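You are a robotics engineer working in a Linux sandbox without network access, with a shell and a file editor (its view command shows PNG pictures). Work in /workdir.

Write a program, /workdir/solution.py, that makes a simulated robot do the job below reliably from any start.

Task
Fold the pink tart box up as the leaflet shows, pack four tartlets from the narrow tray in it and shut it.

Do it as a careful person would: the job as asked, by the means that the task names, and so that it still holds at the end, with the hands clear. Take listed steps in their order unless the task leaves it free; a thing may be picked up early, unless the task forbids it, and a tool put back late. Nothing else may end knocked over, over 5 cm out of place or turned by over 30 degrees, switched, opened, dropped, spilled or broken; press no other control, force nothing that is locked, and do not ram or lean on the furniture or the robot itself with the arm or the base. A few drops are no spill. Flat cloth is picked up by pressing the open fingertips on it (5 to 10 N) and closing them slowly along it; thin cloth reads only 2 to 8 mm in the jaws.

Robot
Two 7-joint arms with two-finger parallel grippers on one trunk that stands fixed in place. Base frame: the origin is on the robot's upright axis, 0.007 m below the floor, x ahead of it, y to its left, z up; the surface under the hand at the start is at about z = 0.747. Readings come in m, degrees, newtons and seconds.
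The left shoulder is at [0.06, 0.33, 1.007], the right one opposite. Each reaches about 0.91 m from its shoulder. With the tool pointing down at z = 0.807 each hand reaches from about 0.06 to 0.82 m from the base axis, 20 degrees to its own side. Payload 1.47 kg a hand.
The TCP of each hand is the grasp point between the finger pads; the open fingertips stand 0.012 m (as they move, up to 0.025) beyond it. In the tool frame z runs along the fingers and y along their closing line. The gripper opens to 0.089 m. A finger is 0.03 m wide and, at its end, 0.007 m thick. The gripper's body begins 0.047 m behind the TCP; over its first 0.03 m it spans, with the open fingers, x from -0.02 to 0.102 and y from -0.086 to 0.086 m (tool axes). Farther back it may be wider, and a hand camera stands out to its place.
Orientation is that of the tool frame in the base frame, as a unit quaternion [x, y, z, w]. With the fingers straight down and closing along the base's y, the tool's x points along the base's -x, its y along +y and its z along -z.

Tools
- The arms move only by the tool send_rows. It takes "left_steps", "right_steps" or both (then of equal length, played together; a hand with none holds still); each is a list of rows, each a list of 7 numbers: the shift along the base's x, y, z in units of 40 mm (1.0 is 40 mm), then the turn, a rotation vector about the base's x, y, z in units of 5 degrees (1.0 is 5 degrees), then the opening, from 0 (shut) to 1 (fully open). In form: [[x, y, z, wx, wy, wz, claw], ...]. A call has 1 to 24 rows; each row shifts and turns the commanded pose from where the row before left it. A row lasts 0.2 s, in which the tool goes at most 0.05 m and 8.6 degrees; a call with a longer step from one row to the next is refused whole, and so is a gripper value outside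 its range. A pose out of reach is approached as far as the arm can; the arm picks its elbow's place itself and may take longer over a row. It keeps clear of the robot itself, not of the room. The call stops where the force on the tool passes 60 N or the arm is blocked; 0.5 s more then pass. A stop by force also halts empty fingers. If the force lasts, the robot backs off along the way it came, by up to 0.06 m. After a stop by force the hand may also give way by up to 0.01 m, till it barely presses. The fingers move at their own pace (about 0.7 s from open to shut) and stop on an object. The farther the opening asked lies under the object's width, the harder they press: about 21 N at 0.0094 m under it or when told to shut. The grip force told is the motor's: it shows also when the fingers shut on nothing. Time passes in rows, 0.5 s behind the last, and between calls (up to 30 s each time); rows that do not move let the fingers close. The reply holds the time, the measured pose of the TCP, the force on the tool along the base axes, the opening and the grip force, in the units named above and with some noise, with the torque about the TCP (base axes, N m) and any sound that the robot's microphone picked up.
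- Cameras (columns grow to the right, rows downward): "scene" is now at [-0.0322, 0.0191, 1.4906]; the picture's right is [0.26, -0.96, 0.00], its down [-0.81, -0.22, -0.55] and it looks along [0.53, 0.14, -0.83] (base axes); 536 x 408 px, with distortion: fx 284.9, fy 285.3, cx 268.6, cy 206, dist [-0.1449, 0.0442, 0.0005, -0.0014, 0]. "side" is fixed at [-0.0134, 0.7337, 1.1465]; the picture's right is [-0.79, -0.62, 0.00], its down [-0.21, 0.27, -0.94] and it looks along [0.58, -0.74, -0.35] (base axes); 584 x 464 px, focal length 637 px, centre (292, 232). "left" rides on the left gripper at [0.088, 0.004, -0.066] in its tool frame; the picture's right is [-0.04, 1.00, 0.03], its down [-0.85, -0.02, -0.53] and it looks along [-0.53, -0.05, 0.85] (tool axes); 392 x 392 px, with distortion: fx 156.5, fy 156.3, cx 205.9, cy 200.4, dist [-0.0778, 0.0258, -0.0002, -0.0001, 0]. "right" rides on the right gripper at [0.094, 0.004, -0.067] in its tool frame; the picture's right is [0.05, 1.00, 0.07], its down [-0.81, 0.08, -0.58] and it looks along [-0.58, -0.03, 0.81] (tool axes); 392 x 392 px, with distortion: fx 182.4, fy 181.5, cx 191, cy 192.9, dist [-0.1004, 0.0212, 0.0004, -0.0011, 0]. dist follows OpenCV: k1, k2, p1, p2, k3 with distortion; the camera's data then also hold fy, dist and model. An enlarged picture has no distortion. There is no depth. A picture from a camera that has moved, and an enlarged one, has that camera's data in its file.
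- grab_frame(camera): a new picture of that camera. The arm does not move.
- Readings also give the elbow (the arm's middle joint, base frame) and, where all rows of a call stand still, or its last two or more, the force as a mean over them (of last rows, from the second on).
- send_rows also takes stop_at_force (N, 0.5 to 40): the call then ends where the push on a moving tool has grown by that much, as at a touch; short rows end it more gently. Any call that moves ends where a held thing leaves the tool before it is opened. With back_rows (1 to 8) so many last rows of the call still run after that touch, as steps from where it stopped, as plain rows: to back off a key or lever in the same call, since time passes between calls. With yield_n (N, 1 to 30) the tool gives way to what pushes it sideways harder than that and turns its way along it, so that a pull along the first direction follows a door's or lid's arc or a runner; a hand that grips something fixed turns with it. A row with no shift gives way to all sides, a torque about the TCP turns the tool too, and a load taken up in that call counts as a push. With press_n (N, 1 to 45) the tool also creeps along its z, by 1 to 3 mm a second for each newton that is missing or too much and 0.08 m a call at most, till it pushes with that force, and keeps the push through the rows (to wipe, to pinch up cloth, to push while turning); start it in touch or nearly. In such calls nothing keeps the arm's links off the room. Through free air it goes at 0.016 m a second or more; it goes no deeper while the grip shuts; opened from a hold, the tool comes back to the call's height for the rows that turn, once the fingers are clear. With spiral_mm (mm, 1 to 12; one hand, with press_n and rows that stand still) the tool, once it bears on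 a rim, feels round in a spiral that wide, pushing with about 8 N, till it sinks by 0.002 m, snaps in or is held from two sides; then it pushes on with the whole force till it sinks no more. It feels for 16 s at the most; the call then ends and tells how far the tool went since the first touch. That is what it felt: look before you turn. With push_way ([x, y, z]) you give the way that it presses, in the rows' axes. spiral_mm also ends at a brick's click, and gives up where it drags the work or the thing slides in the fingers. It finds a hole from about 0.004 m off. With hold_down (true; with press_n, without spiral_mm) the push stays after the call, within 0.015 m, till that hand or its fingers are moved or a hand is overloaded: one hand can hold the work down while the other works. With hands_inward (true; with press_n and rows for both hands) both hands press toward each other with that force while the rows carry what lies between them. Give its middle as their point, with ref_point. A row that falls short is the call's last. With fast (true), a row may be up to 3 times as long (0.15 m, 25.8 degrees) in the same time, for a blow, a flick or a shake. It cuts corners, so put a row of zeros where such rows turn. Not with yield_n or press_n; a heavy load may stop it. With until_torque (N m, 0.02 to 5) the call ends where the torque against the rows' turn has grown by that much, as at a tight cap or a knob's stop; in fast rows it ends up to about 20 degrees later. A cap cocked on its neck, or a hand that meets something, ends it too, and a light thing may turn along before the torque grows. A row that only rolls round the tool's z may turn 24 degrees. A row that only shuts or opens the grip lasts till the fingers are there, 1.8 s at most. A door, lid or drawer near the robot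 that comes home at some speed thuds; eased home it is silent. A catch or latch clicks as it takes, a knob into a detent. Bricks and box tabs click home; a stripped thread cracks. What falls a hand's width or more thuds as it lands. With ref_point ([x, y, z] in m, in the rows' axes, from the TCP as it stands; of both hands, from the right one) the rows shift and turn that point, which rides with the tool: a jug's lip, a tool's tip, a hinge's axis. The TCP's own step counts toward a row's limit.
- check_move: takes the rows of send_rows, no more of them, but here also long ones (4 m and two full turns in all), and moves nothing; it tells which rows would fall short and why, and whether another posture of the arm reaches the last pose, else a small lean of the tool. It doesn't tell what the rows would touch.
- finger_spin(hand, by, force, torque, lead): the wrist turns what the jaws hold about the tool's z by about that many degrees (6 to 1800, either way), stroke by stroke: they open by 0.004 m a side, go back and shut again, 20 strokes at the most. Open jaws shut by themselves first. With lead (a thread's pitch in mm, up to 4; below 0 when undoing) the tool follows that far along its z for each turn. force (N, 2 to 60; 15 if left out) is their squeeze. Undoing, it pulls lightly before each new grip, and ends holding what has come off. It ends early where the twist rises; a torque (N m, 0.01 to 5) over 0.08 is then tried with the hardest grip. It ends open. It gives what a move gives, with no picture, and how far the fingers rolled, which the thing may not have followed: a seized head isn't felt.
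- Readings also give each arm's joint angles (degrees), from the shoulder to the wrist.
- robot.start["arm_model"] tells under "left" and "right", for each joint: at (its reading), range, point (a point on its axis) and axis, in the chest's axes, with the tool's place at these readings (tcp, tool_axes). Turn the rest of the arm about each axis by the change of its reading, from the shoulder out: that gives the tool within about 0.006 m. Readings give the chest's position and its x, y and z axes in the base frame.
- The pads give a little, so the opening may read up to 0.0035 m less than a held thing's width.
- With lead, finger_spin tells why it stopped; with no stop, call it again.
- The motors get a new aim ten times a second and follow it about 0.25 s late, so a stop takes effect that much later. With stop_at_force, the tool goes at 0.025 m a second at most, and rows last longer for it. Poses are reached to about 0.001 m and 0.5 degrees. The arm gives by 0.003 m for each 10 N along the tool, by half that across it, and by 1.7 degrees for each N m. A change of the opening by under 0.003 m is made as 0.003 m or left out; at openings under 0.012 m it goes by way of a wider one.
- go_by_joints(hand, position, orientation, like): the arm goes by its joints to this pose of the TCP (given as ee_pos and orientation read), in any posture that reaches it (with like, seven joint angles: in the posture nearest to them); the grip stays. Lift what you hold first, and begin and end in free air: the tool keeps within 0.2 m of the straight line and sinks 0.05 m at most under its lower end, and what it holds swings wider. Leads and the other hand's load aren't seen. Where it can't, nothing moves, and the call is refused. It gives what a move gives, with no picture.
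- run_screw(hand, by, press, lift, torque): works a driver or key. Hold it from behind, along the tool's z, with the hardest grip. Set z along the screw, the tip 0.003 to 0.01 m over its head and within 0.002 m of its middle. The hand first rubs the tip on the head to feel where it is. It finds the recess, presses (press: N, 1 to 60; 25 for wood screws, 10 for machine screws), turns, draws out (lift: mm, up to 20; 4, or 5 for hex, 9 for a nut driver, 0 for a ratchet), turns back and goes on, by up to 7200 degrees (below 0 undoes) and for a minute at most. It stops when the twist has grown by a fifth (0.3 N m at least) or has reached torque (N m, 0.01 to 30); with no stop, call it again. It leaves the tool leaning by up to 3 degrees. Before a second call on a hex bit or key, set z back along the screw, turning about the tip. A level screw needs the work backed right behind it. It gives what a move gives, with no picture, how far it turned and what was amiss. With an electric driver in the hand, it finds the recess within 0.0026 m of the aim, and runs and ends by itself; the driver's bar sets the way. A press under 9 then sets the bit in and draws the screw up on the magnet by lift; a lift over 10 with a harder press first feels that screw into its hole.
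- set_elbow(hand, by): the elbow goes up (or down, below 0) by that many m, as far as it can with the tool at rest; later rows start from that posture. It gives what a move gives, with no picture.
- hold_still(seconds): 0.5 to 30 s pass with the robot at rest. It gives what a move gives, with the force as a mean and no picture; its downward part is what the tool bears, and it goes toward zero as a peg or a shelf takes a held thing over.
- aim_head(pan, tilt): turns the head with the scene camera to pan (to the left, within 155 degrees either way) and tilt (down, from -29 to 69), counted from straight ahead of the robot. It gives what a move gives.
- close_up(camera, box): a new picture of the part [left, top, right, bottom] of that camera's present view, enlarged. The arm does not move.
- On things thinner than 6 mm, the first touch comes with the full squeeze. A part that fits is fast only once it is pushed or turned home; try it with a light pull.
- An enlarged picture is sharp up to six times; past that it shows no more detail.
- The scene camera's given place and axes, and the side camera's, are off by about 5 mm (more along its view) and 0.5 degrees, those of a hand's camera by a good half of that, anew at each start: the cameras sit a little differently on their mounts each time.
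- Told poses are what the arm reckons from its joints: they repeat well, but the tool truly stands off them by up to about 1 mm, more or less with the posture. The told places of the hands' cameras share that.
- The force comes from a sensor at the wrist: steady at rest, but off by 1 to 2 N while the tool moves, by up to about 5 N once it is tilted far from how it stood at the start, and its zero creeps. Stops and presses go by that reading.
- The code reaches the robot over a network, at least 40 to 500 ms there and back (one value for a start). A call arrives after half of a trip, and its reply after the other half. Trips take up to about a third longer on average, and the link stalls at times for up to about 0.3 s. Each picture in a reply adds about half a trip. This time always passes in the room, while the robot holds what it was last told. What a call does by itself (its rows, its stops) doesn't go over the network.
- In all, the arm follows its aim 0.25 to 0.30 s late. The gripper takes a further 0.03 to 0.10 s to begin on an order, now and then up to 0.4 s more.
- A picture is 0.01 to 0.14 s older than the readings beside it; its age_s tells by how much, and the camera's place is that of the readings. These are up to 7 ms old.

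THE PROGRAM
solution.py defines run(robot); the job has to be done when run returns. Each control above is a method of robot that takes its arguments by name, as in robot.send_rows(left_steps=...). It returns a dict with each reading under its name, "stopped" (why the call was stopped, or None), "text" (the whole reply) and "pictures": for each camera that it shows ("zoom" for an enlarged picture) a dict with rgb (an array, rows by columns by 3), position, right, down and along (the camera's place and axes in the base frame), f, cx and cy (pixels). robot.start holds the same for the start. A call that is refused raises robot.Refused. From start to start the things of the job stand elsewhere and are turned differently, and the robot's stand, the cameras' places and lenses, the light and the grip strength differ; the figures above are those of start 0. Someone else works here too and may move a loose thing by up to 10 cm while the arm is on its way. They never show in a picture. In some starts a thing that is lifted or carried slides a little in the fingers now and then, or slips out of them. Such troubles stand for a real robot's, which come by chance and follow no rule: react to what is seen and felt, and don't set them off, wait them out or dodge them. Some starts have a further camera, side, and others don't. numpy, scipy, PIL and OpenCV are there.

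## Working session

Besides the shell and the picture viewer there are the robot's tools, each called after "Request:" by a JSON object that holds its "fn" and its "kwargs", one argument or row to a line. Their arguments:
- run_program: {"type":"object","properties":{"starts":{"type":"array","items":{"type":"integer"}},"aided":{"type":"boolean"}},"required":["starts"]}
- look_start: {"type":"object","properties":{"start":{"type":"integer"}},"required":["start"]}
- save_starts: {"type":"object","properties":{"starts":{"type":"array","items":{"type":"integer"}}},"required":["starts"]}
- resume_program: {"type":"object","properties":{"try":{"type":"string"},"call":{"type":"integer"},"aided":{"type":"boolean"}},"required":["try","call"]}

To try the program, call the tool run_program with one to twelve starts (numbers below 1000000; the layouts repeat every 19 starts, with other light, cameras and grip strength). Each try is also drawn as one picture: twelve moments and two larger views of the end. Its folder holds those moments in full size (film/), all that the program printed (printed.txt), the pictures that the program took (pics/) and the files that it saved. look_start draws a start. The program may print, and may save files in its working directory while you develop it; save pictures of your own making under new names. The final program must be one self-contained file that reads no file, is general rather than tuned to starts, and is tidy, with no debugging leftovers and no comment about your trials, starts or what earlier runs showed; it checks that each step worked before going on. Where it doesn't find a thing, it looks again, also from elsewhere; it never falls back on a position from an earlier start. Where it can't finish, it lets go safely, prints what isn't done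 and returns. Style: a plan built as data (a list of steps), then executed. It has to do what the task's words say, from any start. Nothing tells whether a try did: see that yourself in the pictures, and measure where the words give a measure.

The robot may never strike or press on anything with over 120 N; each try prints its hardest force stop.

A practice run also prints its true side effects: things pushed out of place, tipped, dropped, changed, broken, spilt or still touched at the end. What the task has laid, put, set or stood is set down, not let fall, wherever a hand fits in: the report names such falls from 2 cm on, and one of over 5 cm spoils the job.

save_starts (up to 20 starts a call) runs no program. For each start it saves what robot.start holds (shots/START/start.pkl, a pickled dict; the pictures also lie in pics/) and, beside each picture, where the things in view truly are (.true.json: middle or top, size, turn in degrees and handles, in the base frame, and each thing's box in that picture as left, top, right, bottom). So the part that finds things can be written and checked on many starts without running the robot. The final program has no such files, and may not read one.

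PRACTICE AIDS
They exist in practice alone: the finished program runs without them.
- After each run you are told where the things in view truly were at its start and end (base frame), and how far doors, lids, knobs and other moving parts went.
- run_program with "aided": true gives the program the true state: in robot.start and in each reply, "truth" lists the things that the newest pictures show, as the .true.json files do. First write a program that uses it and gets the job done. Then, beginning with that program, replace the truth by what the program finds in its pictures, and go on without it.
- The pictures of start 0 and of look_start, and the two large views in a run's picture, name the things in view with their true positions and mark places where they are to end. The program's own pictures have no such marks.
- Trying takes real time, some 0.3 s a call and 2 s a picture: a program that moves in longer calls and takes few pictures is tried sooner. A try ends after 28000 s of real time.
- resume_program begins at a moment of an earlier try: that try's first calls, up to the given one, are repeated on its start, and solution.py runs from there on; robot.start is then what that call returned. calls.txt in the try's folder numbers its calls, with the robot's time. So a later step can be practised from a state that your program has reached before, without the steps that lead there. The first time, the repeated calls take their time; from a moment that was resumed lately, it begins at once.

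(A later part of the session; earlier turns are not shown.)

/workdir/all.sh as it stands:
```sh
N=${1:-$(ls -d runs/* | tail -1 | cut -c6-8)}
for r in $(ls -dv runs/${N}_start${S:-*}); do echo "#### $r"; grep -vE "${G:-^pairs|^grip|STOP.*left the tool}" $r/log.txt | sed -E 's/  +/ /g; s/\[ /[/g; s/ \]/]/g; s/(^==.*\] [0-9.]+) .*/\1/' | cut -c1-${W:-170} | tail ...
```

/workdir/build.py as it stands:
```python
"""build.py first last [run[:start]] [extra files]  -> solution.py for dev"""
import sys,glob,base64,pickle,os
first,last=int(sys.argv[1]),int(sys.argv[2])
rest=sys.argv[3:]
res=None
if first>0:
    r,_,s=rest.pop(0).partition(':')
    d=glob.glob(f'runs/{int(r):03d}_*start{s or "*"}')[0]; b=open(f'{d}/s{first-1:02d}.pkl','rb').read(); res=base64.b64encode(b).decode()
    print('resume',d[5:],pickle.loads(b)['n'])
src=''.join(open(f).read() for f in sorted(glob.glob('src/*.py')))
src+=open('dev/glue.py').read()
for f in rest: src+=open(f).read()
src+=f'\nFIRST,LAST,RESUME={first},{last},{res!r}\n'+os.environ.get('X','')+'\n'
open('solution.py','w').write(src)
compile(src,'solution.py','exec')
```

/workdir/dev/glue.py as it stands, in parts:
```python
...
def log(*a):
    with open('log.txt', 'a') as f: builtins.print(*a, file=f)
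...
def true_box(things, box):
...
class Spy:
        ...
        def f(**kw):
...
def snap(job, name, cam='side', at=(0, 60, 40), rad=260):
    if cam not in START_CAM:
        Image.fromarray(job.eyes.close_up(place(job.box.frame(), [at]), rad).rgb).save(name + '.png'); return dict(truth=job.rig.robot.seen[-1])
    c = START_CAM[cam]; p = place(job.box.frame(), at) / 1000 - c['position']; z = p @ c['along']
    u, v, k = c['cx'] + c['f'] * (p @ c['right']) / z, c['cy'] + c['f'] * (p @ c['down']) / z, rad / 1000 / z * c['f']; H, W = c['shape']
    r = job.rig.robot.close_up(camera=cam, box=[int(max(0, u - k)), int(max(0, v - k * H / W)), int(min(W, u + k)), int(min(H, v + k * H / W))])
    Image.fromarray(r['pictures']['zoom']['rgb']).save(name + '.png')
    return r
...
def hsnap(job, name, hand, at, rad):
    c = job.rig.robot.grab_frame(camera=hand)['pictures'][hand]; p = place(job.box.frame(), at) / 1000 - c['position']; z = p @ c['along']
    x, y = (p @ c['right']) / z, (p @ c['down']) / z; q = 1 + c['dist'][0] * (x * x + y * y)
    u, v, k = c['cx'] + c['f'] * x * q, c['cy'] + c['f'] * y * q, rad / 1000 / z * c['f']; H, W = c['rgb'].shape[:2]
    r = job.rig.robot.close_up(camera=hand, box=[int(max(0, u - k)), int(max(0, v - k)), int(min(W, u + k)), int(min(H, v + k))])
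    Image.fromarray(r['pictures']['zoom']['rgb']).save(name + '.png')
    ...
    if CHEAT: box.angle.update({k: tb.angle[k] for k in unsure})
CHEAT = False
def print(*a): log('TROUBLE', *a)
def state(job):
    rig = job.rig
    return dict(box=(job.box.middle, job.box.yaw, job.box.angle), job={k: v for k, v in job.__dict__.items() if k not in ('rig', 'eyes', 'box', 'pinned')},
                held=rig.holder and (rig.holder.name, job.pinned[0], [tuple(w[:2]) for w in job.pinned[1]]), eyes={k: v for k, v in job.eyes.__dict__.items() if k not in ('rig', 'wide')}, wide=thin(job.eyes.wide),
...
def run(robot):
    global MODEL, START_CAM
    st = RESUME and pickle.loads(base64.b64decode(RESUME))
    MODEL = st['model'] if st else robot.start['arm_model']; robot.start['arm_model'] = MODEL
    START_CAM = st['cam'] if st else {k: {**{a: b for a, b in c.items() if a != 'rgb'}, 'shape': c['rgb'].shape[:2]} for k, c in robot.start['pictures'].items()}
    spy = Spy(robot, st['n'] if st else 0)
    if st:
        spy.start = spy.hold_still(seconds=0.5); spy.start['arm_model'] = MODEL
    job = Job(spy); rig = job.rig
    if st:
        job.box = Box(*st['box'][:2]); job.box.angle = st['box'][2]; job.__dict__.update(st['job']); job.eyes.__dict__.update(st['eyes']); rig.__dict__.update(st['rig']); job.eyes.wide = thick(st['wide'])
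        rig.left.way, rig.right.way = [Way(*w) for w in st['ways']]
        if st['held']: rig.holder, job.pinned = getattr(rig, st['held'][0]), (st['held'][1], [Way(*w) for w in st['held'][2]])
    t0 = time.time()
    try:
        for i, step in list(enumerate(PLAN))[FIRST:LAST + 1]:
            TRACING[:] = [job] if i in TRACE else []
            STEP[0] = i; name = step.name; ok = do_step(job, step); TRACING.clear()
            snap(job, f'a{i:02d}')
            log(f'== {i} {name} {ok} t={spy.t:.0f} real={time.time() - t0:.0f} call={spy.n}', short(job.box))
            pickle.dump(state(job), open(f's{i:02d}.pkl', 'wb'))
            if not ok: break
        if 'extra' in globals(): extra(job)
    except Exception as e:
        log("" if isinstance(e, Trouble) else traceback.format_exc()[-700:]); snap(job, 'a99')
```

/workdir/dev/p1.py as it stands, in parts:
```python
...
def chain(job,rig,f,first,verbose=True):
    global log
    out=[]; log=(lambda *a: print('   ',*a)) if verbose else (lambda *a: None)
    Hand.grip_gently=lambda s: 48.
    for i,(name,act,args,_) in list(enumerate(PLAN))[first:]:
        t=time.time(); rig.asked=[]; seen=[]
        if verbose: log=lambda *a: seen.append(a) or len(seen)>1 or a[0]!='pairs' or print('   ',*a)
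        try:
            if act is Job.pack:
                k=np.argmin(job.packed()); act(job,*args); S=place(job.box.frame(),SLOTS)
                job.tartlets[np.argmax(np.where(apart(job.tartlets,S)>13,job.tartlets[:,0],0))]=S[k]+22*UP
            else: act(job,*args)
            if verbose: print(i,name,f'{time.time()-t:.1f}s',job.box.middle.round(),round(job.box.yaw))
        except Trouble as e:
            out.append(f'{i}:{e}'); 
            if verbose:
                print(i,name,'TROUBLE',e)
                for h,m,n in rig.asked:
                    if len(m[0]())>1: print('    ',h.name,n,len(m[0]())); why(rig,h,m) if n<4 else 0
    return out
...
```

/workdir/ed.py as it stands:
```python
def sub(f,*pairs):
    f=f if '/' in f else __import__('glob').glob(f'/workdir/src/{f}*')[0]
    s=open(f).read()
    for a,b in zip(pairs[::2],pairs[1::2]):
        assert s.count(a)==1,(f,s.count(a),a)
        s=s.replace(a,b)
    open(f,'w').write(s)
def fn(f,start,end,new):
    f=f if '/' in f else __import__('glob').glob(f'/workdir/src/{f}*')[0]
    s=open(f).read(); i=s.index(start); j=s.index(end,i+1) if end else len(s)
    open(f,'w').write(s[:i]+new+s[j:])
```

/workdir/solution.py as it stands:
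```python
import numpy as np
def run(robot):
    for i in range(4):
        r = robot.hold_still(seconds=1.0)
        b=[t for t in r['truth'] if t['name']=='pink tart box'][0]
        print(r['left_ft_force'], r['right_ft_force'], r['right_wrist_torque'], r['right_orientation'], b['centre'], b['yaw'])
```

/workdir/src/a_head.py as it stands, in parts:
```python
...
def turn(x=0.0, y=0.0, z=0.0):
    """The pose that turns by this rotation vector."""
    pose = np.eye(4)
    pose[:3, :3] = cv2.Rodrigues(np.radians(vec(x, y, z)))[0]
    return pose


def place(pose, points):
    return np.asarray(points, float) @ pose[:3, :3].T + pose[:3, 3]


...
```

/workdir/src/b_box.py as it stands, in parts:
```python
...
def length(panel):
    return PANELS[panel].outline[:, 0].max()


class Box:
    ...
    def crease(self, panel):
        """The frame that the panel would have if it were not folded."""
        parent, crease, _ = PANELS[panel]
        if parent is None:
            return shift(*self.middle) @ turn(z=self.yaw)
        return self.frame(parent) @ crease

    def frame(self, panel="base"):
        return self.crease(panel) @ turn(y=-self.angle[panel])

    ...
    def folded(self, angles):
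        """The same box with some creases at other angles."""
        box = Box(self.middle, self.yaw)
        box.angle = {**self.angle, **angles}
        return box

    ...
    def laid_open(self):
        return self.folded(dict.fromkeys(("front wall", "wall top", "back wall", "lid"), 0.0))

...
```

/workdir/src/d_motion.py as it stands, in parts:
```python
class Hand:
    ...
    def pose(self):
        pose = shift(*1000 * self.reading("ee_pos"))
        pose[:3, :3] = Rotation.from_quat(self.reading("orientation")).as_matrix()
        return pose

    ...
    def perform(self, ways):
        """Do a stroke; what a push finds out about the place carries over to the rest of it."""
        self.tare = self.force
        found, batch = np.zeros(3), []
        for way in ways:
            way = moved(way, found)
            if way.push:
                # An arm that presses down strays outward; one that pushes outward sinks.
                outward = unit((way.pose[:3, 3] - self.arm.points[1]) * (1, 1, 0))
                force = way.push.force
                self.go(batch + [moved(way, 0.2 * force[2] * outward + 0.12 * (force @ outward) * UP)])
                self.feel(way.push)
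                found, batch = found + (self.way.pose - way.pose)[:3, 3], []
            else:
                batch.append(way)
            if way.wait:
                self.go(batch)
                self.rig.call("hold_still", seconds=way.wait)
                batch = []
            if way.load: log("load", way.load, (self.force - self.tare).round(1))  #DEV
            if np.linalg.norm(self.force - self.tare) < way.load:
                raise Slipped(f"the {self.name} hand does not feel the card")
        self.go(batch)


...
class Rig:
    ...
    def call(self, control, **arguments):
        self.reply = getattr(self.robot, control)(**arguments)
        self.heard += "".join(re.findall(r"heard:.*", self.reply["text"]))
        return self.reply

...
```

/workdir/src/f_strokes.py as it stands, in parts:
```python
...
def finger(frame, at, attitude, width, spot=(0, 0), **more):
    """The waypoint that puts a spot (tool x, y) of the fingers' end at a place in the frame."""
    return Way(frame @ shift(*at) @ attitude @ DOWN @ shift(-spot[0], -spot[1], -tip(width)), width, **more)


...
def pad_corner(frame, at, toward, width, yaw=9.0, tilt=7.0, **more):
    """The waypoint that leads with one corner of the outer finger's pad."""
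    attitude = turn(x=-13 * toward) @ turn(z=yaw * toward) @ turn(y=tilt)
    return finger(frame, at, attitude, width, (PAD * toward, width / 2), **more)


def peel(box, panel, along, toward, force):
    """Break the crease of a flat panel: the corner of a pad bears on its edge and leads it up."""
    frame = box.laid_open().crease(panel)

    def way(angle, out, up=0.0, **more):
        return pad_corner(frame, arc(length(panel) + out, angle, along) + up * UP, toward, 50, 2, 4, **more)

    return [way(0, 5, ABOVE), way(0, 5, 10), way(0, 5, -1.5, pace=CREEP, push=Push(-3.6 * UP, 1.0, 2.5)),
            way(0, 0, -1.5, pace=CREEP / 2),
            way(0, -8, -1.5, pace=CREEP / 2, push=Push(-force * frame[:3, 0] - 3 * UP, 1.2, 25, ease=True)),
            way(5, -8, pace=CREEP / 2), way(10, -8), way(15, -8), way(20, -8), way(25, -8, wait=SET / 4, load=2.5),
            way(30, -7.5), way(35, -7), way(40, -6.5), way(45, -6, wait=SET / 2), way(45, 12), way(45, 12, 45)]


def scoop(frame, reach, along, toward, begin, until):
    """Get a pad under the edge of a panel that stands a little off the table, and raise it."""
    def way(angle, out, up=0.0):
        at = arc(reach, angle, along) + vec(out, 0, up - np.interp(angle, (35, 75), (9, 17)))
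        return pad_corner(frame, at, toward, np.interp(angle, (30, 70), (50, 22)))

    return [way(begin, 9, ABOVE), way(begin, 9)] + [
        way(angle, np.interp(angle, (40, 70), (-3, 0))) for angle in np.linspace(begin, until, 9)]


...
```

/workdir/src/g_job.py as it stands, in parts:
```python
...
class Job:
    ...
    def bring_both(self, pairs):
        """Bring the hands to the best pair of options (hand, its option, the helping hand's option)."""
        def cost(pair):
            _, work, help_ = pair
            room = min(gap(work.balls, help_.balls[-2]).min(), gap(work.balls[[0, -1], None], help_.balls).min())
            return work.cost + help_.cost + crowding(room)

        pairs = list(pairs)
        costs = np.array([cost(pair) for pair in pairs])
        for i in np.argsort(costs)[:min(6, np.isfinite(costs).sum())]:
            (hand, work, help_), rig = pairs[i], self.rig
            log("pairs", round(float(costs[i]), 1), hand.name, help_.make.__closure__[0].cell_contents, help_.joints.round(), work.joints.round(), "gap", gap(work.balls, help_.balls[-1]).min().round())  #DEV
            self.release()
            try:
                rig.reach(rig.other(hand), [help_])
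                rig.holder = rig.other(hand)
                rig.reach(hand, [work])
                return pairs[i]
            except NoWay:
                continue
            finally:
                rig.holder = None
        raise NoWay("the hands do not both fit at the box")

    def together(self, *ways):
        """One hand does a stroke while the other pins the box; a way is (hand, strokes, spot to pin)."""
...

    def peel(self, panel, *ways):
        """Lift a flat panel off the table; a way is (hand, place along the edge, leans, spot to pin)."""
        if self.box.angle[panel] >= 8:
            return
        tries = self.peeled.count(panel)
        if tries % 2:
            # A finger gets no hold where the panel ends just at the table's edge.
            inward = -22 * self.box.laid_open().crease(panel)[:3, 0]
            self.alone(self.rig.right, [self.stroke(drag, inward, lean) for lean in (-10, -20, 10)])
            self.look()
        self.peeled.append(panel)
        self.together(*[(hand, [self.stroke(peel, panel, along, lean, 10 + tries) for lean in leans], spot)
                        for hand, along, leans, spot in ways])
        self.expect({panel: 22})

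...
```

Request:
{"fn": "resume_program", "kwargs": {
  "try": "059_start12",
  "call": 107,
  "aided": true
}}

```text
start 12: the program ran to its end; ended at 258 s after 100 calls; force stops 0; side effects: party box is still touched; party box right side is still touched; picture: runs/062_start12/film.png
truly, at the start (base frame, m): pink tart box middle [0.527, -0.195, 0.74], turned -175.0 degrees; tartlet middle [0.478, 0.125, 0.755], turned -68.0 degrees; pink tart box inside top [0.527, -0.197, 0.741], turned -175.0 degrees; tartlet middle [0.616, 0.15, 0.755], turned 0.0 degrees; tartlet middle [0.533, 0.156, 0.755], turned -179.0 degrees; tartlet middle [0.711, 0.155, 0.755], turned -173.0 degrees; pink tart box front wall middle [0.517, -0.079, 0.74], turned to -0.0 degrees (shut 90.0, open 0.0); pink tart box right front ear middle [0.405, -0.089, 0.74], turned to -0.0 degrees (shut 90.0, open 0.0); pink tart box wall top middle [0.514, -0.05, 0.74], turned to -0.0 degrees (shut 90.0, open 0.0); pink tart box right side middle [0.414, -0.205, 0.74], turned to -0.0 degrees (shut 90.0, open 0.0); pink tart box inner wall middle [0.512, -0.021, 0.74], turned to -0.0 degrees (shut 90.0, open 0.0); pump barrel middle [0.498, 0.242, 0.765], turned -75.0 degrees; pink tart box left front ear middle [0.629, -0.07, 0.74], turned to -0.0 degrees (shut 90.0, open 0.0); pink tart box left side middle [0.64, -0.186, 0.74], turned to -0.0 degrees (shut 90.0, open 0.0); pink tart box back wall middle [0.537, -0.312, 0.74], turned to -0.0 degrees (shut 90.0, open 0.0); pink tart box right back ear middle [0.424, -0.321, 0.74], turned to 0.0 degrees (shut 90.0, open 0.0)
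truly, at the end (base frame, m): pink tart box middle [0.478, -0.176, 0.74], turned -179.0 degrees; tartlet middle [0.478, 0.125, 0.755], turned -68.0 degrees; pink tart box inside top [0.478, -0.177, 0.741], turned -179.0 degrees; tartlet middle [0.616, 0.15, 0.755], turned 0.0 degrees; tartlet middle [0.533, 0.156, 0.755], turned -179.0 degrees; tartlet middle [0.711, 0.155, 0.755], turned -173.0 degrees; pink tart box left side middle [0.591, -0.174, 0.74], turned to 0.4 degrees (shut 90.0, open 0.0); pink tart box right side middle [0.4, -0.177, 0.766], turned to 106.3 degrees (shut 90.0, open 0.0); pink tart box left front ear middle [0.589, -0.057, 0.74], turned to 0.0 degrees (shut 90.0, open 0.0); pink tart box front wall middle [0.476, -0.059, 0.74], turned to 0.0 degrees (shut 90.0, open 0.0); pink tart box back wall middle [0.481, -0.293, 0.74], turned to 0.0 degrees (shut 90.0, open 0.0); pink tart box right front ear middle [0.392, -0.062, 0.768], turned to -11.7 degrees (shut 90.0, open 0.0); pink tart box right back ear middle [0.396, -0.293, 0.768], turned to -11.7 degrees (shut 90.0, open 0.0); pink tart box left back ear middle [0.593, -0.29, 0.74], turned to 0.0 degrees (shut 90.0, open 0.0); pink tart box wall top middle [0.475, -0.03, 0.74], turned to -0.0 degrees (shut 90.0, open 0.0); pink tart box inner wall middle [0.475, -0.001, 0.74], turned to -0.0 degrees (shut 90.0, open 0.0)
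truly, parts that move: pink tart box front wall turns from 90 (shut) to 0 (open) degrees: -0 at the start, -0 to -0 on the way, 0 at the end; pink tart box right front ear turns from 90 (shut) to 0 (open) degrees: -0 at the start, -11.7 to -0 on the way, -11.7 at the end; pink tart box wall top turns from 90 (shut) to 0 (open) degrees: -0 at the start, -0 to -0 on the way, -0 at the end; pink tart box right side turns from 90 (shut) to 0 (open) degrees: -0 at the start, -0 to 106.3 on the way, 106.3 at the end; pink tart box inner wall turns from 90 (shut) to 0 (open) degrees: -0 at the start, -0 to -0 on the way, -0 at the end; pink tart box left front ear turns from 90 (shut) to 0 (open) degrees: -0 at the start, -0 to -0 on the way, 0 at the end; pink tart box left side turns from 90 (shut) to 0 (open) degrees: -0 at the start, -0 to 9.6 on the way, 0.4 at the end; pink tart box back wall turns from 90 (shut) to 0 (open) degrees: -0 at the start, -0.1 to -0 on the way, 0 at the end
```

```bash
cd /workdir && W=400 bash all.sh
```

```text
#### runs/062_start12
load 18.0 [-0.9 0.7 34.7]
2 4 50 3.5 8 0.0:h-0.5 r58.1 t4.2 (-0.3,-3.0)| 0.0:h-0.2 r53.7 t3.9 (3.6,-0.4)| 0.0:h-0.2 r53.6 t4.1 (3.5,-0.6)| 0.6:h-0.4 r53.0 t3.6 (8.6,-0.2)| 4.8:h-0.3 r53.2 t3.7 (8.0,0.8)| 7.6:h-0.5 r53.2 t3.7 (7.3,1.3)| 7.6:h-0.4 r53.1 t3.7 (7.4,1.3)| 7.6:h-0.4 r53.1 t3.7 (7.2,1.3)|
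2 4 50 9 8 0.2:h-0.8 r57.9 t4.2 (-0.8,-3.1)| 0.2:h-0.6 r53.7 t3.9 (3.0,-1.9)| 0.2:h-0.7 r53.9 t3.8 (0.6,-5.7)| 0.2:h-0.6 r53.4 t3.2 (9.1,-2.2)| 5.9:h-0.9 r53.4 t3.5 (8.6,1.0)| 8.3:h-0.4 r53.3 t3.5 (8.3,1.2)| 8.3:h-0.4 r53.2 t3.5 (8.0,1.2)| 8.3:h-0.4 r53.2 t3.5 (7.9,1.2)|
2 4 50 15 8 0.3:h-0.8 r56.9 t4.1 (-0.3,-3.3)| 0.3:h-0.9 r53.5 t3.8 (3.9,-2.5)| 0.4:h-1.4 r55.1 t3.5 (1.9,-8.9)| 0.2:h-0.9 r53.2 t2.9 (8.5,-6.5)| 6.7:h-0.7 r53.2 t3.4 (10.5,1.1)| 8.3:h-0.6 r53.4 t3.3 (9.7,1.5)| 8.6:h-0.6 r53.3 t3.5 (9.4,1.5)| 8.7:h-0.5 r53.4 t3.5 (9.4,1.5)|
2 2.5 84 3.5 8 0.2:h-0.3 r56.7 t2.6 (0.1,-2.9)| 0.2:h-0.1 r53.8 t2.5 (3.9,-1.3)| 0.2:h-0.1 r53.8 t2.5 (3.8,-1.4)| 1.8:h-0.5 r53.2 t2.0 (10.7,-0.1)| 6.6:h-0.3 r53.0 t2.0 (10.4,1.0)| 9.1:h-0.3 r53.2 t2.0 (10.3,1.2)| 9.1:h-0.3 r53.2 t2.0 (10.3,1.2)| 9.1:h-0.2 r53.3 t2.0 (10.1,1.1)|
2 2.5 84 9 8 0.4:h-0.4 r57.2 t2.5 (0.0,-3.1)| 0.3:h-0.4 r53.8 t2.4 (3.9,-1.2)| 0.3:h-0.5 r53.8 t2.1 (1.6,-4.9)| 0.3:h-0.3 r53.4 t1.9 (10.7,-0.4)| 6.9:h-0.2 r53.2 t2.0 (10.2,1.2)| 9.5:h-0.5 r53.0 t2.0 (10.1,1.5)| 9.6:h-0.5 r53.0 t2.0 (10.0,1.5)| 9.6:h-0.5 r53.1 t2.0 (9.8,1.4)|
2 4 50 3.5 12 0.5:h-1.0 r56.8 t4.2 (-0.2,-3.4)| 0.4:h-0.8 r53.4 t4.0 (4.1,-2.0)| 0.4:h-0.7 r53.6 t3.9 (4.6,-1.9)| 2.6:h-0.5 r52.8 t3.1 (13.0,0.1)| 3.0:h-0.7 r53.5 t3.9 (5.4,0.5)| 5.0:h-0.8 r53.5 t4.1 (4.8,0.5)| 5.0:h-0.8 r53.6 t4.2 (4.4,0.4)| 5.0:h-0.8 r53.5 t4.2 (4.3,0.4)|
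2 4 50 9 12 0.8:h-1.4 r57.0 t4.2 (-0.6,-3.3)| 0.8:h-1.1 r53.8 t4.0 (2.8,-2.5)| 0.7:h-1.0 r53.9 t3.8 (1.2,-6.2)| 0.7:h-1.4 r54.0 t3.4 (5.5,-5.3)| 3.6:h-1.2 r53.5 t4.0 (5.0,0.5)| 6.8:h-1.3 r53.6 t4.0 (5.0,1.0)| 6.3:h-1.3 r53.4 t4.1 (4.2,0.7)| 6.2:h-1.2 r53.4 t4.1 (4.0,0.7)|
```

```bash
cd /workdir && cat > dev/x.py <<'EOF'
def extra(job):
    rig=job.rig; h=rig.right; P='far side'
    job.together((h,[lambda: peel(job.box,P,0,-1,10)[:2]],(56,0,OPEN,90)))
    def st():
        b=true_box(rig.reply['truth'],job.box.folded({})); F=b.frame(P); f=F[:3,:3].T@(h.force-h.tare)
        c=place(np.linalg.inv(F)@h.pose,(*spot,tip(h.width)))
        return f"{b.angle[P]:.1f}:h{c[2]:.1f} r{c[0]:.1f} ({f[0]:.1f},{-f[2]:.1f})|",f[0],b.angle[P]
    fr=job.box.crease(P); s0=0 if (fr@DOWN)[:3,0]@h.pose[:3,0]>0 else 180
    for name,lean,tilt,spin,w in (('pad',13,4,0,50),('pad',13,1.7,0,88),('back',13,-1,0,0),('back',0,-1,0,0),('side',0,-2,-90,0),('side',13,-2,-90,0),('side',0,-2,-90,40)):
        job.box=true_box(rig.reply['truth'],job.box); fr=job.box.crease(P)
        att=turn(x=lean)@turn(y=tilt)@turn(z=spin or s0); R=(att@DOWN)[:3,:3]
        C=[(x*PAD,y*(w/2+(name!='pad')*THICK)) for x in (1,-1) for y in (1,-1)]
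        spot=min(C,key=lambda c:(R@(*c,0))@(-1 if name=='pad' else 1,0,1))
        def way(angle,out,up=0.,**m): return finger(fr,arc(54+out,angle,0)+up*UP,att,w,spot,**m)
        h.go([way(0,6,30)]);h.go([way(0,6,10)]); rig.call('hold_still',seconds=.5); out=[]
        h.perform([way(0,5,-1.5,pace=CREEP,push=Push(-5*UP,.7,3))]); dz=h.way.pose[2,3]-way(0,5).pose[2,3]; out.append(st()[0])
        b=4
        while b<14:
            h.go([way(0,-b,dz-1,pace=CREEP/2)]); s,n,_=st()
            if n>7: break
            b+=max(.7,(7.3-n)*.7)
        out.append(s)
        for k in range(7):
            h.go([way(7,-b+k*.8,dz+1,pace=CREEP/2)]); s,n,a=st(); out.append(s)
            if a<3: break
        log(name,lean,tilt,w,round(b,1),' '.join(out[:3]+out[3:][-3:]))
        h.go([way(7,8),way(0,8,30)])
EOF
X="CHEAT=True;TRIES=1" python3 build.py 3 2 59:12 dev/x.py
```

```text
resume 059_start12 107
```

Request:
{"fn": "resume_program", "kwargs": {
  "try": "059_start12",
  "call": 107,
  "aided": true
}}

```text
start 12: the program ran to its end; ended at 286 s after 124 calls; force stops 0; side effects: party box is still touched; party box right side is still touched; picture: runs/063_start12/film.png
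truly, at the start (base frame, m): pink tart box middle [0.527, -0.195, 0.74], turned -175.0 degrees; tartlet middle [0.478, 0.125, 0.755], turned -68.0 degrees; pink tart box inside top [0.527, -0.197, 0.741], turned -175.0 degrees; tartlet middle [0.616, 0.15, 0.755], turned 0.0 degrees; tartlet middle [0.533, 0.156, 0.755], turned -179.0 degrees; tartlet middle [0.711, 0.155, 0.755], turned -173.0 degrees; pink tart box front wall middle [0.517, -0.079, 0.74], turned to -0.0 degrees (shut 90.0, open 0.0); pink tart box right front ear middle [0.405, -0.089, 0.74], turned to -0.0 degrees (shut 90.0, open 0.0); pink tart box wall top middle [0.514, -0.05, 0.74], turned to -0.0 degrees (shut 90.0, open 0.0); pink tart box right side middle [0.414, -0.205, 0.74], turned to -0.0 degrees (shut 90.0, open 0.0); pink tart box inner wall middle [0.512, -0.021, 0.74], turned to -0.0 degrees (shut 90.0, open 0.0); pump barrel middle [0.498, 0.242, 0.765], turned -75.0 degrees; pink tart box left front ear middle [0.629, -0.07, 0.74], turned to -0.0 degrees (shut 90.0, open 0.0); pink tart box left side middle [0.64, -0.186, 0.74], turned to -0.0 degrees (shut 90.0, open 0.0); pink tart box back wall middle [0.537, -0.312, 0.74], turned to -0.0 degrees (shut 90.0, open 0.0); pink tart box right back ear middle [0.424, -0.321, 0.74], turned to 0.0 degrees (shut 90.0, open 0.0)
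truly, at the end (base frame, m): pink tart box middle [0.498, -0.176, 0.74], turned -178.0 degrees; tartlet middle [0.478, 0.125, 0.755], turned -68.0 degrees; pink tart box inside top [0.498, -0.177, 0.741], turned -178.0 degrees; tartlet middle [0.616, 0.15, 0.755], turned 0.0 degrees; tartlet middle [0.533, 0.156, 0.755], turned -179.0 degrees; tartlet middle [0.711, 0.155, 0.755], turned -173.0 degrees; pink tart box right side middle [0.408, -0.179, 0.767], turned to 82.7 degrees (shut 90.0, open 0.0); pink tart box left side middle [0.611, -0.172, 0.741], turned to 0.9 degrees (shut 90.0, open 0.0); pink tart box left back ear middle [0.614, -0.288, 0.741], turned to 0.0 degrees (shut 90.0, open 0.0); pink tart box right front ear middle [0.399, -0.063, 0.766], turned to -11.7 degrees (shut 90.0, open 0.0); pink tart box right back ear middle [0.406, -0.294, 0.766], turned to -11.7 degrees (shut 90.0, open 0.0); pink tart box front wall middle [0.494, -0.059, 0.74], turned to 0.0 degrees (shut 90.0, open 0.0); pink tart box back wall middle [0.501, -0.293, 0.74], turned to 0.0 degrees (shut 90.0, open 0.0); pink tart box wall top middle [0.493, -0.03, 0.74], turned to -0.0 degrees (shut 90.0, open 0.0); pink tart box left front ear middle [0.607, -0.056, 0.741], turned to 0.0 degrees (shut 90.0, open 0.0); pink tart box inner wall middle [0.492, -0.001, 0.74], turned to -0.0 degrees (shut 90.0, open 0.0)
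truly, parts that move: pink tart box front wall turns from 90 (shut) to 0 (open) degrees: -0 at the start, -0 to -0 on the way, 0 at the end; pink tart box right front ear turns from 90 (shut) to 0 (open) degrees: -0 at the start, -11.7 to -0 on the way, -11.7 at the end; pink tart box wall top turns from 90 (shut) to 0 (open) degrees: -0 at the start, -0 to -0 on the way, -0 at the end; pink tart box right side turns from 90 (shut) to 0 (open) degrees: -0 at the start, -0 to 86.3 on the way, 82.7 at the end; pink tart box inner wall turns from 90 (shut) to 0 (open) degrees: -0 at the start, -0 to -0 on the way, -0 at the end; pink tart box left front ear turns from 90 (shut) to 0 (open) degrees: -0 at the start, -0 to -0 on the way, 0 at the end; pink tart box left side turns from 90 (shut) to 0 (open) degrees: -0 at the start, -0 to 8.3 on the way, 0.9 at the end; pink tart box back wall turns from 90 (shut) to 0 (open) degrees: -0 at the start, -0.1 to -0 on the way, 0 at the end
```

```bash
cd /workdir && W=400 bash all.sh
```

```text
#### runs/063_start12
load 18.0 [-0.6 0.4 32.1]
pad 13 4 50 7.5 0.0:h-0.9 r58.5 (-0.4,-4.4)| -0.0:h-0.4 r52.6 (7.2,-2.2)| 6.1:h-0.4 r52.4 (7.1,1.0)| 4.9:h-0.6 r52.8 (3.1,0.3)| 4.9:h-0.6 r52.9 (3.2,0.4)| 0.7:h3.5 r53.9 (-0.2,-0.1)|
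pad 13 1.7 88 6.8 0.7:h-1.6 r59.0 (-0.6,-5.7)| 0.7:h-1.2 r53.1 (8.0,-1.7)| 6.7:h-0.8 r52.8 (8.3,1.2)| 5.4:h-1.1 r53.3 (3.7,0.9)| 4.6:h-0.8 r53.5 (2.5,0.7)| 4.6:h-0.6 r53.5 (2.6,0.8)|
back 13 -1 0 4.7 0.7:h-2.0 r57.2 (-1.1,-5.0)| 0.7:h-1.9 r54.0 (8.0,-2.1)| 6.9:h-1.6 r53.5 (6.6,1.2)| 6.4:h-1.7 r54.0 (4.1,0.9)| 5.5:h-1.6 r54.0 (2.9,0.7)| 0.5:h3.1 r54.1 (-0.1,-0.3)|
back 0 -1 0 15.2 0.5:h-1.4 r57.3 (-1.1,-4.5)| -0.0:h0.6 r44.8 (3.1,-5.7)| -0.0:h1.9 r37.5 (0.1,-0.3)|
side 0 -2 0 4.7 -0.0:h-1.1 r57.6 (0.1,-4.6)| 0.0:h-1.1 r54.0 (8.3,-2.0)| 6.5:h-1.3 r53.9 (7.5,1.3)| 5.1:h-1.3 r53.8 (3.5,0.6)| 4.1:h-0.4 r54.0 (1.8,0.4)| 1.0:h3.4 r54.2 (-0.2,-0.0)|
side 13 -2 0 4.9 1.0:h-2.6 r57.2 (-0.6,-4.3)| 0.9:h-2.5 r53.9 (7.8,-1.5)| 8.3:h-2.4 r53.8 (7.6,1.3)| 7.3:h-2.6 r53.6 (3.4,0.7)| 3.7:h0.2 r54.3 (2.1,0.1)| 0.8:h3.3 r53.3 (0.0,-0.1)|
side 0 -2 40 4 0.8:h-1.5 r56.8 (-2.2,-5.4)| 0.8:h-1.3 r54.1 (7.9,-2.7)| 6.8:h-1.1 r53.9 (6.6,1.3)| 5.3:h-1.0 r53.8 (2.9,0.7)| 4.9:h-0.9 r53.8 (1.8,0.8)| 0.9:h4.5 r53.6 (0.2,0.2)|
```

```bash
cd /workdir && cat > dev/x.py <<'EOF'
def extra(job):
    rig=job.rig; h=rig.right; P='far side'
    job.together((h,[lambda: peel(job.box,P,0,-1,10)[:2]],(56,0,OPEN,90)))
    def st():
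        b=true_box(rig.reply['truth'],job.box.folded({})); F=b.frame(P); f=F[:3,:3].T@(h.force-h.tare)
        c=place(np.linalg.inv(F)@h.pose,(*spot,tip(h.width)))
        return f"{b.angle[P]:.1f}:h{c[2]:.1f} r{c[0]:.1f} ({f[0]:.1f},{-f[2]:.1f})|",f[0],b.angle[P]
    fr=job.box.crease(P); s0=0 if (fr@DOWN)[:3,0]@h.pose[:3,0]>0 else 180
    for i,(name,lean,tilt,spin,w) in enumerate((('back',13,-1,0,0),('back',13,-5,0,0),('back',0,-5,0,0),('back',13,-3,-20,0),('back',13,-3,-45,0),('back',0,-3,-45,0),('side',13,-2,-90,0))):
        job.box=true_box(rig.reply['truth'],job.box); fr=job.box.crease(P)
        att=turn(x=lean)@turn(y=tilt)@turn(z=spin if s0==0 else 180-spin); R=(att@DOWN)[:3,:3]
        C=[(x*PAD,y*(w/2+(name!='pad')*THICK)) for x in (1,-1) for y in (1,-1)]
        spot=min(C,key=lambda c:(R@(*c,0))@(-1 if name=='pad' else 1,0,1))
        def way(angle,out,up=0.,**m): return finger(fr,arc(54+out,angle,0)+up*UP,att,w,spot,**m)
        h.go([way(0,6,30)]);h.go([way(0,6,10)]); rig.call('hold_still',seconds=.5); out=[]
        h.perform([way(0,5,-1.5,pace=CREEP,push=Push(-5*UP,.7,3))]); dz=h.way.pose[2,3]-way(0,5).pose[2,3]; out.append(st()[0])
        if i in (0,6): hsnap(job,f'f{i}','right',(-150,0,10),35); snap(job,f'g{i}','side',(-150,0,30),60)
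        b=4
        while b<8:
            h.go([way(0,-b,dz-1,pace=CREEP/2)]); s,n,_=st()
            if n>7: break
            b+=max(.7,(7.3-n)*.7)
        out.append(s)
        for a in ((4,) if i<6 else (5,10,15,20,25)):
            h.go([way(a,-b,dz+1,pace=CREEP/2)]); s,n,_=st(); out.append(s)
        if i==6:
            for a in (30,40,50,60,70,80,90):
                h.go([finger(fr,(54*cos(a)-3,0,22),att,w,spot)]); out.append(st()[0])
        log(name,lean,tilt,spin,round(b,1),' '.join(out))
        if i<6: h.go([way(4,8),way(0,8,30)])
EOF
X="CHEAT=True;TRIES=1" python3 build.py 3 2 59:12 dev/x.py
```

```text
resume 059_start12 107
```

Request:
{"fn": "resume_program", "kwargs": {
  "try": "059_start12",
  "call": 107,
  "aided": true
}}

```text
start 12: the program ran to its end; ended at 269 s after 112 calls; force stops 0; side effects: party box is still touched; party box right side is still touched; picture: runs/064_start12/film.png
truly, at the start (base frame, m): pink tart box middle [0.527, -0.195, 0.74], turned -175.0 degrees; tartlet middle [0.478, 0.125, 0.755], turned -68.0 degrees; pink tart box inside top [0.527, -0.197, 0.741], turned -175.0 degrees; tartlet middle [0.616, 0.15, 0.755], turned 0.0 degrees; tartlet middle [0.533, 0.156, 0.755], turned -179.0 degrees; tartlet middle [0.711, 0.155, 0.755], turned -173.0 degrees; pink tart box front wall middle [0.517, -0.079, 0.74], turned to -0.0 degrees (shut 90.0, open 0.0); pink tart box right front ear middle [0.405, -0.089, 0.74], turned to -0.0 degrees (shut 90.0, open 0.0); pink tart box wall top middle [0.514, -0.05, 0.74], turned to -0.0 degrees (shut 90.0, open 0.0); pink tart box right side middle [0.414, -0.205, 0.74], turned to -0.0 degrees (shut 90.0, open 0.0); pink tart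 box inner wall middle [0.512, -0.021, 0.74], turned to -0.0 degrees (shut 90.0, open 0.0); pump barrel middle [0.498, 0.242, 0.765], turned -75.0 degrees; pink tart box left front ear middle [0.629, -0.07, 0.74], turned to -0.0 degrees (shut 90.0, open 0.0); pink tart box left side middle [0.64, -0.186, 0.74], turned to -0.0 degrees (shut 90.0, open 0.0); pink tart box back wall middle [0.537, -0.312, 0.74], turned to -0.0 degrees (shut 90.0, open 0.0); pink tart box right back ear middle [0.424, -0.321, 0.74], turned to 0.0 degrees (shut 90.0, open 0.0)
truly, at the end (base frame, m): pink tart box middle [0.501, -0.175, 0.74], turned -178.0 degrees; tartlet middle [0.478, 0.125, 0.755], turned -68.0 degrees; pink tart box inside top [0.501, -0.176, 0.741], turned -178.0 degrees; tartlet middle [0.616, 0.15, 0.755], turned 0.0 degrees; tartlet middle [0.533, 0.156, 0.755], turned -179.0 degrees; tartlet middle [0.711, 0.155, 0.755], turned -173.0 degrees; pink tart box right side middle [0.411, -0.179, 0.767], turned to 81.6 degrees (shut 90.0, open 0.0); pink tart box left side middle [0.614, -0.17, 0.74], turned to -0.0 degrees (shut 90.0, open 0.0); pink tart box right front ear middle [0.4, -0.063, 0.766], turned to -11.7 degrees (shut 90.0, open 0.0); pink tart box right back ear middle [0.41, -0.294, 0.766], turned to -11.7 degrees (shut 90.0, open 0.0); pink tart box left front ear middle [0.609, -0.054, 0.74], turned to 0.0 degrees (shut 90.0, open 0.0); pink tart box left back ear middle [0.618, -0.286, 0.74], turned to 0.0 degrees (shut 90.0, open 0.0); pink tart box front wall middle [0.496, -0.058, 0.74], turned to 0.0 degrees (shut 90.0, open 0.0); pink tart box back wall middle [0.506, -0.291, 0.74], turned to 0.0 degrees (shut 90.0, open 0.0); pink tart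 box wall top middle [0.495, -0.029, 0.74], turned to -0.0 degrees (shut 90.0, open 0.0); pink tart box inner wall middle [0.494, 0.0, 0.74], turned to -0.0 degrees (shut 90.0, open 0.0)
truly, parts that move: pink tart box front wall turns from 90 (shut) to 0 (open) degrees: -0 at the start, -0 to -0 on the way, 0 at the end; pink tart box right front ear turns from 90 (shut) to 0 (open) degrees: -0 at the start, -11.7 to -0 on the way, -11.7 at the end; pink tart box wall top turns from 90 (shut) to 0 (open) degrees: -0 at the start, -0 to -0 on the way, -0 at the end; pink tart box right side turns from 90 (shut) to 0 (open) degrees: -0 at the start, -0 to 86.3 on the way, 81.6 at the end; pink tart box inner wall turns from 90 (shut) to 0 (open) degrees: -0 at the start, -0 to -0 on the way, -0 at the end; pink tart box left front ear turns from 90 (shut) to 0 (open) degrees: -0 at the start, -0 to -0 on the way, 0 at the end; pink tart box left side turns from 90 (shut) to 0 (open) degrees: -0 at the start, -0 to 7 on the way, -0 at the end; pink tart box back wall turns from 90 (shut) to 0 (open) degrees: -0 at the start, -0.1 to -0 on the way, 0 at the end
```

```bash
cd /workdir && W=500 bash all.sh; cat mont.py; ls runs/064_start12/*.png
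```

```text
#### runs/064_start12
load 18.0 [-1.8 2.2 35.3]
back 13 -1 0 5.0 0.0:h-1.1 r57.6 (-1.2,-4.8)| 0.0:h-1.2 r53.7 (7.5,-1.5)| 3.7:h-1.4 r53.4 (7.1,0.8)|
back 13 -5 0 4.7 0.9:h-2.4 r57.5 (-1.3,-4.6)| 0.9:h-2.2 r54.1 (7.8,-1.8)| 4.4:h-2.1 r54.0 (7.0,0.9)|
back 0 -5 0 4.7 0.8:h-2.3 r57.3 (-1.2,-4.6)| 0.8:h-2.3 r54.0 (8.3,-1.3)| 4.3:h-2.0 r53.7 (7.7,0.9)|
back 13 -3 -20 10.9 0.7:h3.6 r58.2 (0.1,-4.4)| 0.7:h3.6 r49.0 (2.3,-4.0)| -0.0:h6.3 r42.8 (1.6,-1.3)|
back 13 -3 -45 10.8 -0.0:h2.0 r58.4 (-1.3,-4.8)| -0.0:h2.0 r49.4 (2.4,-4.1)| -0.0:h3.5 r42.9 (0.0,-0.2)|
back 0 -3 -45 9.7 -0.0:h-1.2 r57.8 (-0.8,-4.9)| -0.0:h0.4 r50.0 (2.9,-5.8)| -0.0:h0.7 r43.9 (0.6,-1.8)|
side 13 -2 -90 4.9 -0.0:h-1.4 r57.7 (-0.8,-4.6)| 0.0:h-1.7 r54.1 (7.9,-2.0)| 3.1:h-0.2 r53.9 (6.9,0.6)| 7.0:h-0.3 r53.7 (7.8,1.5)| -0.0:h8.8 r47.9 (0.1,0.2)| -0.0:h13.4 r47.3 (0.3,0.1)| -0.0:h17.7 r45.1 (0.3,0.2)| -0.0:h24.2 r44.5 (0.4,0.3)| -0.0:h24.8 r38.4 (0.4,-0.1)| -0.0:h24.3 r32.1 (0.4,-0.2)| -0.0:h24.1 r24.8 (0.0,0.1)| -0.0:h24.7 r15.9 (0.3,-0.2)| -0.0:h24.1 r6.2 (0.2,0.8)| -0.0:h23.7 r-3.1 (0.3,0.1)|
import sys
from PIL import Image, ImageDraw
def mont(files,out,cols=3,h=None):
    ims=[Image.open(f).convert('RGB') for f in files]
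    if h: ims=[i.resize((int(i.width*h/i.height),h),Image.LANCZOS) for i in ims]
    W=max(i.width for i in ims);H=max(i.height for i in ims)
    im=Image.new('RGB',(W*min(cols,len(ims)),H*((len(ims)+cols-1)//cols)))
    for k,i in enumerate(ims):
        ImageDraw.Draw(i).text((3,3),files[k].split('/')[-1][:-4],fill='yellow')
        im.paste(i,(W*(k%cols),H*(k//cols)))
    im.save(out); print(im.size)
if __name__=='__main__':
    mont(sys.argv[4:],sys.argv[1],int(sys.argv[2]),int(sys.argv[3]))
runs/064_start12/f0.png
runs/064_start12/f6.png
runs/064_start12/film.png
runs/064_start12/g0.png
runs/064_start12/g6.png
```

```bash
cd /workdir && python3 mont.py v/m.png 4 300 runs/064_start12/{f0,f6,g0,g6}.png
```

```text
(1508, 300)
```

View /workdir/v/m.png

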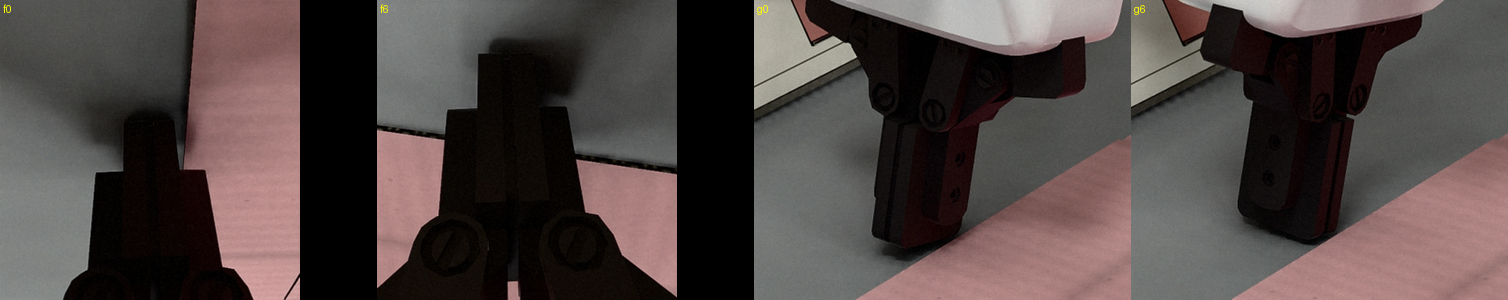

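```bash
cd /workdir
python3 - <<'EOF'
from ed import *
fn('f_', 'def peel(', 'def scoop(', '''def peel(box, panel, along, toward, force):
    """Break the crease of a flat panel: a pad bears on its edge and leads it up by friction.

    Each lift leaves the edge a little higher, so the pad gets a deeper hold for the next.
    """
    frame = box.laid_open().crease(panel)

    def way(angle, out, up=0.0, pace=CREEP, **more):
        at = arc(length(panel) + out, angle, along) + up * UP
        return pad_corner(frame, at, toward, 50, 2, 4, pace=pace, **more)

    ways = [way(0, 6, ABOVE, FAST), way(0, 6, 10, FAST)]
    for peak, wait, load in ((3.5, 0, 0), (20, SET / 2, 2.5), (45, SET / 2, 2.0)):
        ways += [way(0, 6, -1.5, push=Push(-4 * UP, 1.2, 3)), way(0, 0, -1.5),
                 way(0, -7, -1.5, CREEP / 2, push=Push(-force * frame[:3, 0], 1.0, 25))]
        ways += [way(angle, -7, pace=CREEP / 2) for angle in np.linspace(0, peak, int(peak / 7) + 2)[1:]]
        ways += [way(peak, -7, wait=wait, load=load), way(peak, 3, pace=CREEP / 2),
                 way(0, 6, length(panel) * sin(peak))]
    return ways + [way(0, 6, ABOVE, FAST)]


''')
sub('g_', "10 + tries)", "8 + tries % 3)")
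sub('d_', '''log("load", way.load, (self.force - self.tare).round(1))  #DEV''', '''loaded(self, way)  #DEV''', "if way.load: ", "if way.load or way.push: ")
sub('dev/glue.py', "CHEAT = False", '''CHEAT = False
def loaded(h, way):
    job = JOB[0]; b = true_box(h.rig.reply.get('truth', []), job.box.folded({})); f = h.force - h.tare
    with open('log.txt', 'a') as fl: fl.write(f"({np.hypot(*f[:2]):.1f},{f[2]:.1f})" + '/'.join(f'{b.angle[k]:.1f}' for k in job.touched) + ' ')
JOB = []''', "job = Job(spy); rig = job.rig", "job = Job(spy); rig = job.rig; JOB.append(job)")
sub('g_', '''log("pairs", round''', '''log("\\npairs", round''')
sub('dev/p1.py', "a[0]!='pairs'", "'pairs' not in a[0]")
EOF
X="CHEAT=True;TRIES=2" python3 build.py 3 12 59:12
```

```text
resume 059_start12 107
```

Request:
{"fn": "resume_program", "kwargs": {
  "try": "059_start12",
  "call": 107,
  "aided": true
}}

```text
start 12: the program ran to its end; ended at 453 s after 191 calls; force stops 0; side effects: party box is still touched; picture: runs/065_start12/film.png
truly, at the start (base frame, m): pink tart box middle [0.527, -0.195, 0.74], turned -175.0 degrees; tartlet middle [0.478, 0.125, 0.755], turned -68.0 degrees; pink tart box inside top [0.527, -0.197, 0.741], turned -175.0 degrees; tartlet middle [0.616, 0.15, 0.755], turned 0.0 degrees; tartlet middle [0.533, 0.156, 0.755], turned -179.0 degrees; tartlet middle [0.711, 0.155, 0.755], turned -173.0 degrees; pink tart box front wall middle [0.517, -0.079, 0.74], turned to -0.0 degrees (shut 90.0, open 0.0); pink tart box right front ear middle [0.405, -0.089, 0.74], turned to -0.0 degrees (shut 90.0, open 0.0); pink tart box wall top middle [0.514, -0.05, 0.74], turned to -0.0 degrees (shut 90.0, open 0.0); pink tart box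 right side middle [0.414, -0.205, 0.74], turned to -0.0 degrees (shut 90.0, open 0.0); pink tart box inner wall middle [0.512, -0.021, 0.74], turned to -0.0 degrees (shut 90.0, open 0.0); pump barrel middle [0.498, 0.242, 0.765], turned -75.0 degrees; pink tart box left front ear middle [0.629, -0.07, 0.74], turned to -0.0 degrees (shut 90.0, open 0.0); pink tart box left side middle [0.64, -0.186, 0.74], turned to -0.0 degrees (shut 90.0, open 0.0); pink tart box back wall middle [0.537, -0.312, 0.74], turned to -0.0 degrees (shut 90.0, open 0.0); pink tart box right back ear middle [0.424, -0.321, 0.74], turned to 0.0 degrees (shut 90.0, open 0.0)
truly, at the end (base frame, m): pink tart box middle [0.501, -0.174, 0.74], turned -178.0 degrees; tartlet middle [0.478, 0.125, 0.755], turned -68.0 degrees; pink tart box inside top [0.501, -0.175, 0.741], turned -178.0 degrees; tartlet middle [0.616, 0.15, 0.755], turned 0.0 degrees; tartlet middle [0.533, 0.156, 0.755], turned -179.0 degrees; tartlet middle [0.711, 0.155, 0.755], turned -173.0 degrees; pink tart box inner wall middle [0.497, -0.074, 0.799], turned to 73.2 degrees (shut 90.0, open 0.0); pink tart box wall top middle [0.496, -0.05, 0.785], turned to 28.8 degrees (shut 90.0, open 0.0); pink tart box front wall middle [0.497, -0.067, 0.762], turned to 51.7 degrees (shut 90.0, open 0.0); pink tart box right side middle [0.414, -0.177, 0.767], turned to 87.4 degrees (shut 90.0, open 0.0); pink tart box right back ear middle [0.446, -0.265, 0.768], turned to 85.9 degrees (shut 90.0, open 0.0); pink tart box right front ear middle [0.44, -0.087, 0.768], turned to 86.6 degrees (shut 90.0, open 0.0); pink tart box left front ear middle [0.556, -0.083, 0.769], turned to 86.5 degrees (shut 90.0, open 0.0); pink tart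 box left back ear middle [0.563, -0.262, 0.769], turned to 84.1 degrees (shut 90.0, open 0.0); pink tart box left side middle [0.588, -0.171, 0.767], turned to 86.4 degrees (shut 90.0, open 0.0); pink tart box back wall middle [0.505, -0.29, 0.74], turned to 0.0 degrees (shut 90.0, open 0.0)
truly, parts that move: pink tart box front wall turns from 90 (shut) to 0 (open) degrees: -0 at the start, -0 to 90.5 on the way, 51.7 at the end; pink tart box right front ear turns from 90 (shut) to 0 (open) degrees: -0 at the start, -11.7 to 149.9 on the way, 86.6 at the end; pink tart box wall top turns from 90 (shut) to 0 (open) degrees: -0 at the start, -0 to 54.9 on the way, 28.8 at the end; pink tart box right side turns from 90 (shut) to 0 (open) degrees: -0 at the start, -0 to 88.2 on the way, 87.4 at the end; pink tart box inner wall turns from 90 (shut) to 0 (open) degrees: -0 at the start, -0 to 129.6 on the way, 73.2 at the end; pink tart box left front ear turns from 90 (shut) to 0 (open) degrees: -0 at the start, -26.5 to 148.5 on the way, 86.5 at the end; pink tart box left side turns from 90 (shut) to 0 (open) degrees: -0 at the start, -0 to 148.7 on the way, 86.4 at the end; pink tart box back wall turns from 90 (shut) to 0 (open) degrees: -0 at the start, -0.1 to 3.2 on the way, 0 at the end
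```

```bash
cd /workdir && W=300 bash all.sh
```

```text
#### runs/065_start12

(2.6,32.2)0.0 (0.3,3.0)0.0 (7.9,0.6)-0.0 (0.3,3.3)1.1 (8.2,0.3)1.1 (7.5,0.3)19.1 (0.2,4.3)5.3 (7.9,1.4)5.3 (5.0,1.9)46.0 look 140 0.99 [-0. 1.2 0.6 -0.] fs=20/22
(2.2,6.2)148.7 look 150 0.98 [-0.6 1.3 0.7 -0.1] fs=85/86
== 3 raise the far side True t=208 real=83 call=151 [498.1 -174.1 740.4] 182.0

(0.6,32.8)-11.7 (0.4,-0.2)148.5 look 173 0.95 [-0.7 1.5 0.6 0.] nbe=84/86
== 4 turn in the near back ear True t=240 real=118 call=174 [497.4 -172.4 740.4] 182.0
(0.5,0.1)145.7 look 184 0.90 [-0.3 1.3 0.5 0.] fbe=83/84
== 5 turn in the far back ear True t=258 real=145 call=185 [497.9 -172.7 740.4] 181.9

(1.3,35.1)-11.7 (0.2,0.5)149.8 look 208 0.98 [-0.4 1.3 0.5 -0.1] nfe=93/87
== 6 turn in the near front ear True t=293 real=185 call=209 [498.7 -171.1 740.4] 182.1
(0.3,0.2)148.4 look 219 0.89 [0.3 1.1 0.6 -0.2] fs=86/80 ffe=87/86
== 7 turn in the far front ear True t=311 real=213 call=220 [499.4 -171.2 740.4] 182.1
(0.5,3.6)0.0/-0.0/-0.0 (7.1,5.5)0.0/-0.0/-0.0 (0.6,3.5)0.9/0.2/0.2 (7.7,6.0)0.8/0.2/0.2 (6.6,1.1)2.0/6.3/6.2 (1.6,4.5)-0.0/0.3/0.5 (7.8,5.7)-0.0/0.3/0.4 (7.5,4.2)-0.0/15.3/23.8 look 244 0.86 [-0. 0.8 0.5 -0.1] fs=86/80 iw=11/8
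 look 257 0.75 [-0.4 1. 0.5 0.1] fs=86/80 fw=59/48 wt=22/7 iw=9/39
== 8 raise the front wall True t=383 real=322 call=258 [499.7 -171.2 740.4] 182.5
 look 263 0.56 [0.7 1.9 0.5 -0.2] fs=86/80
 look 270 0.43 [1.5 -19. 0.6 -0.2] fw=90/52 wt=88/28 iw=92/73
TROUBLE lock the inner wall over the ears: the box does not look as it should
 look 276 0.72 [-0.3 1.7 0.6 -0.1] fw=50/52 wt=51/28 iw=88/73

 look 282 0.89 [0.5 2. 0.6 -0.3] 
(1.7,34.0)51.5/28.3/72.9 look 290 0.85 [0.4 2.2 0.6 -0.2] 
 look 297 0.42 [1.5 -21.2 0.5 -0.2] fw=90/52 wt=88/29 iw=92/73
TROUBLE lock the inner wall over the ears: the box does not look as it should
== 9 lock the inner wall over the ears False t=452 real=423 call=298 [500.2 -171.5 740.4] 181.9
```

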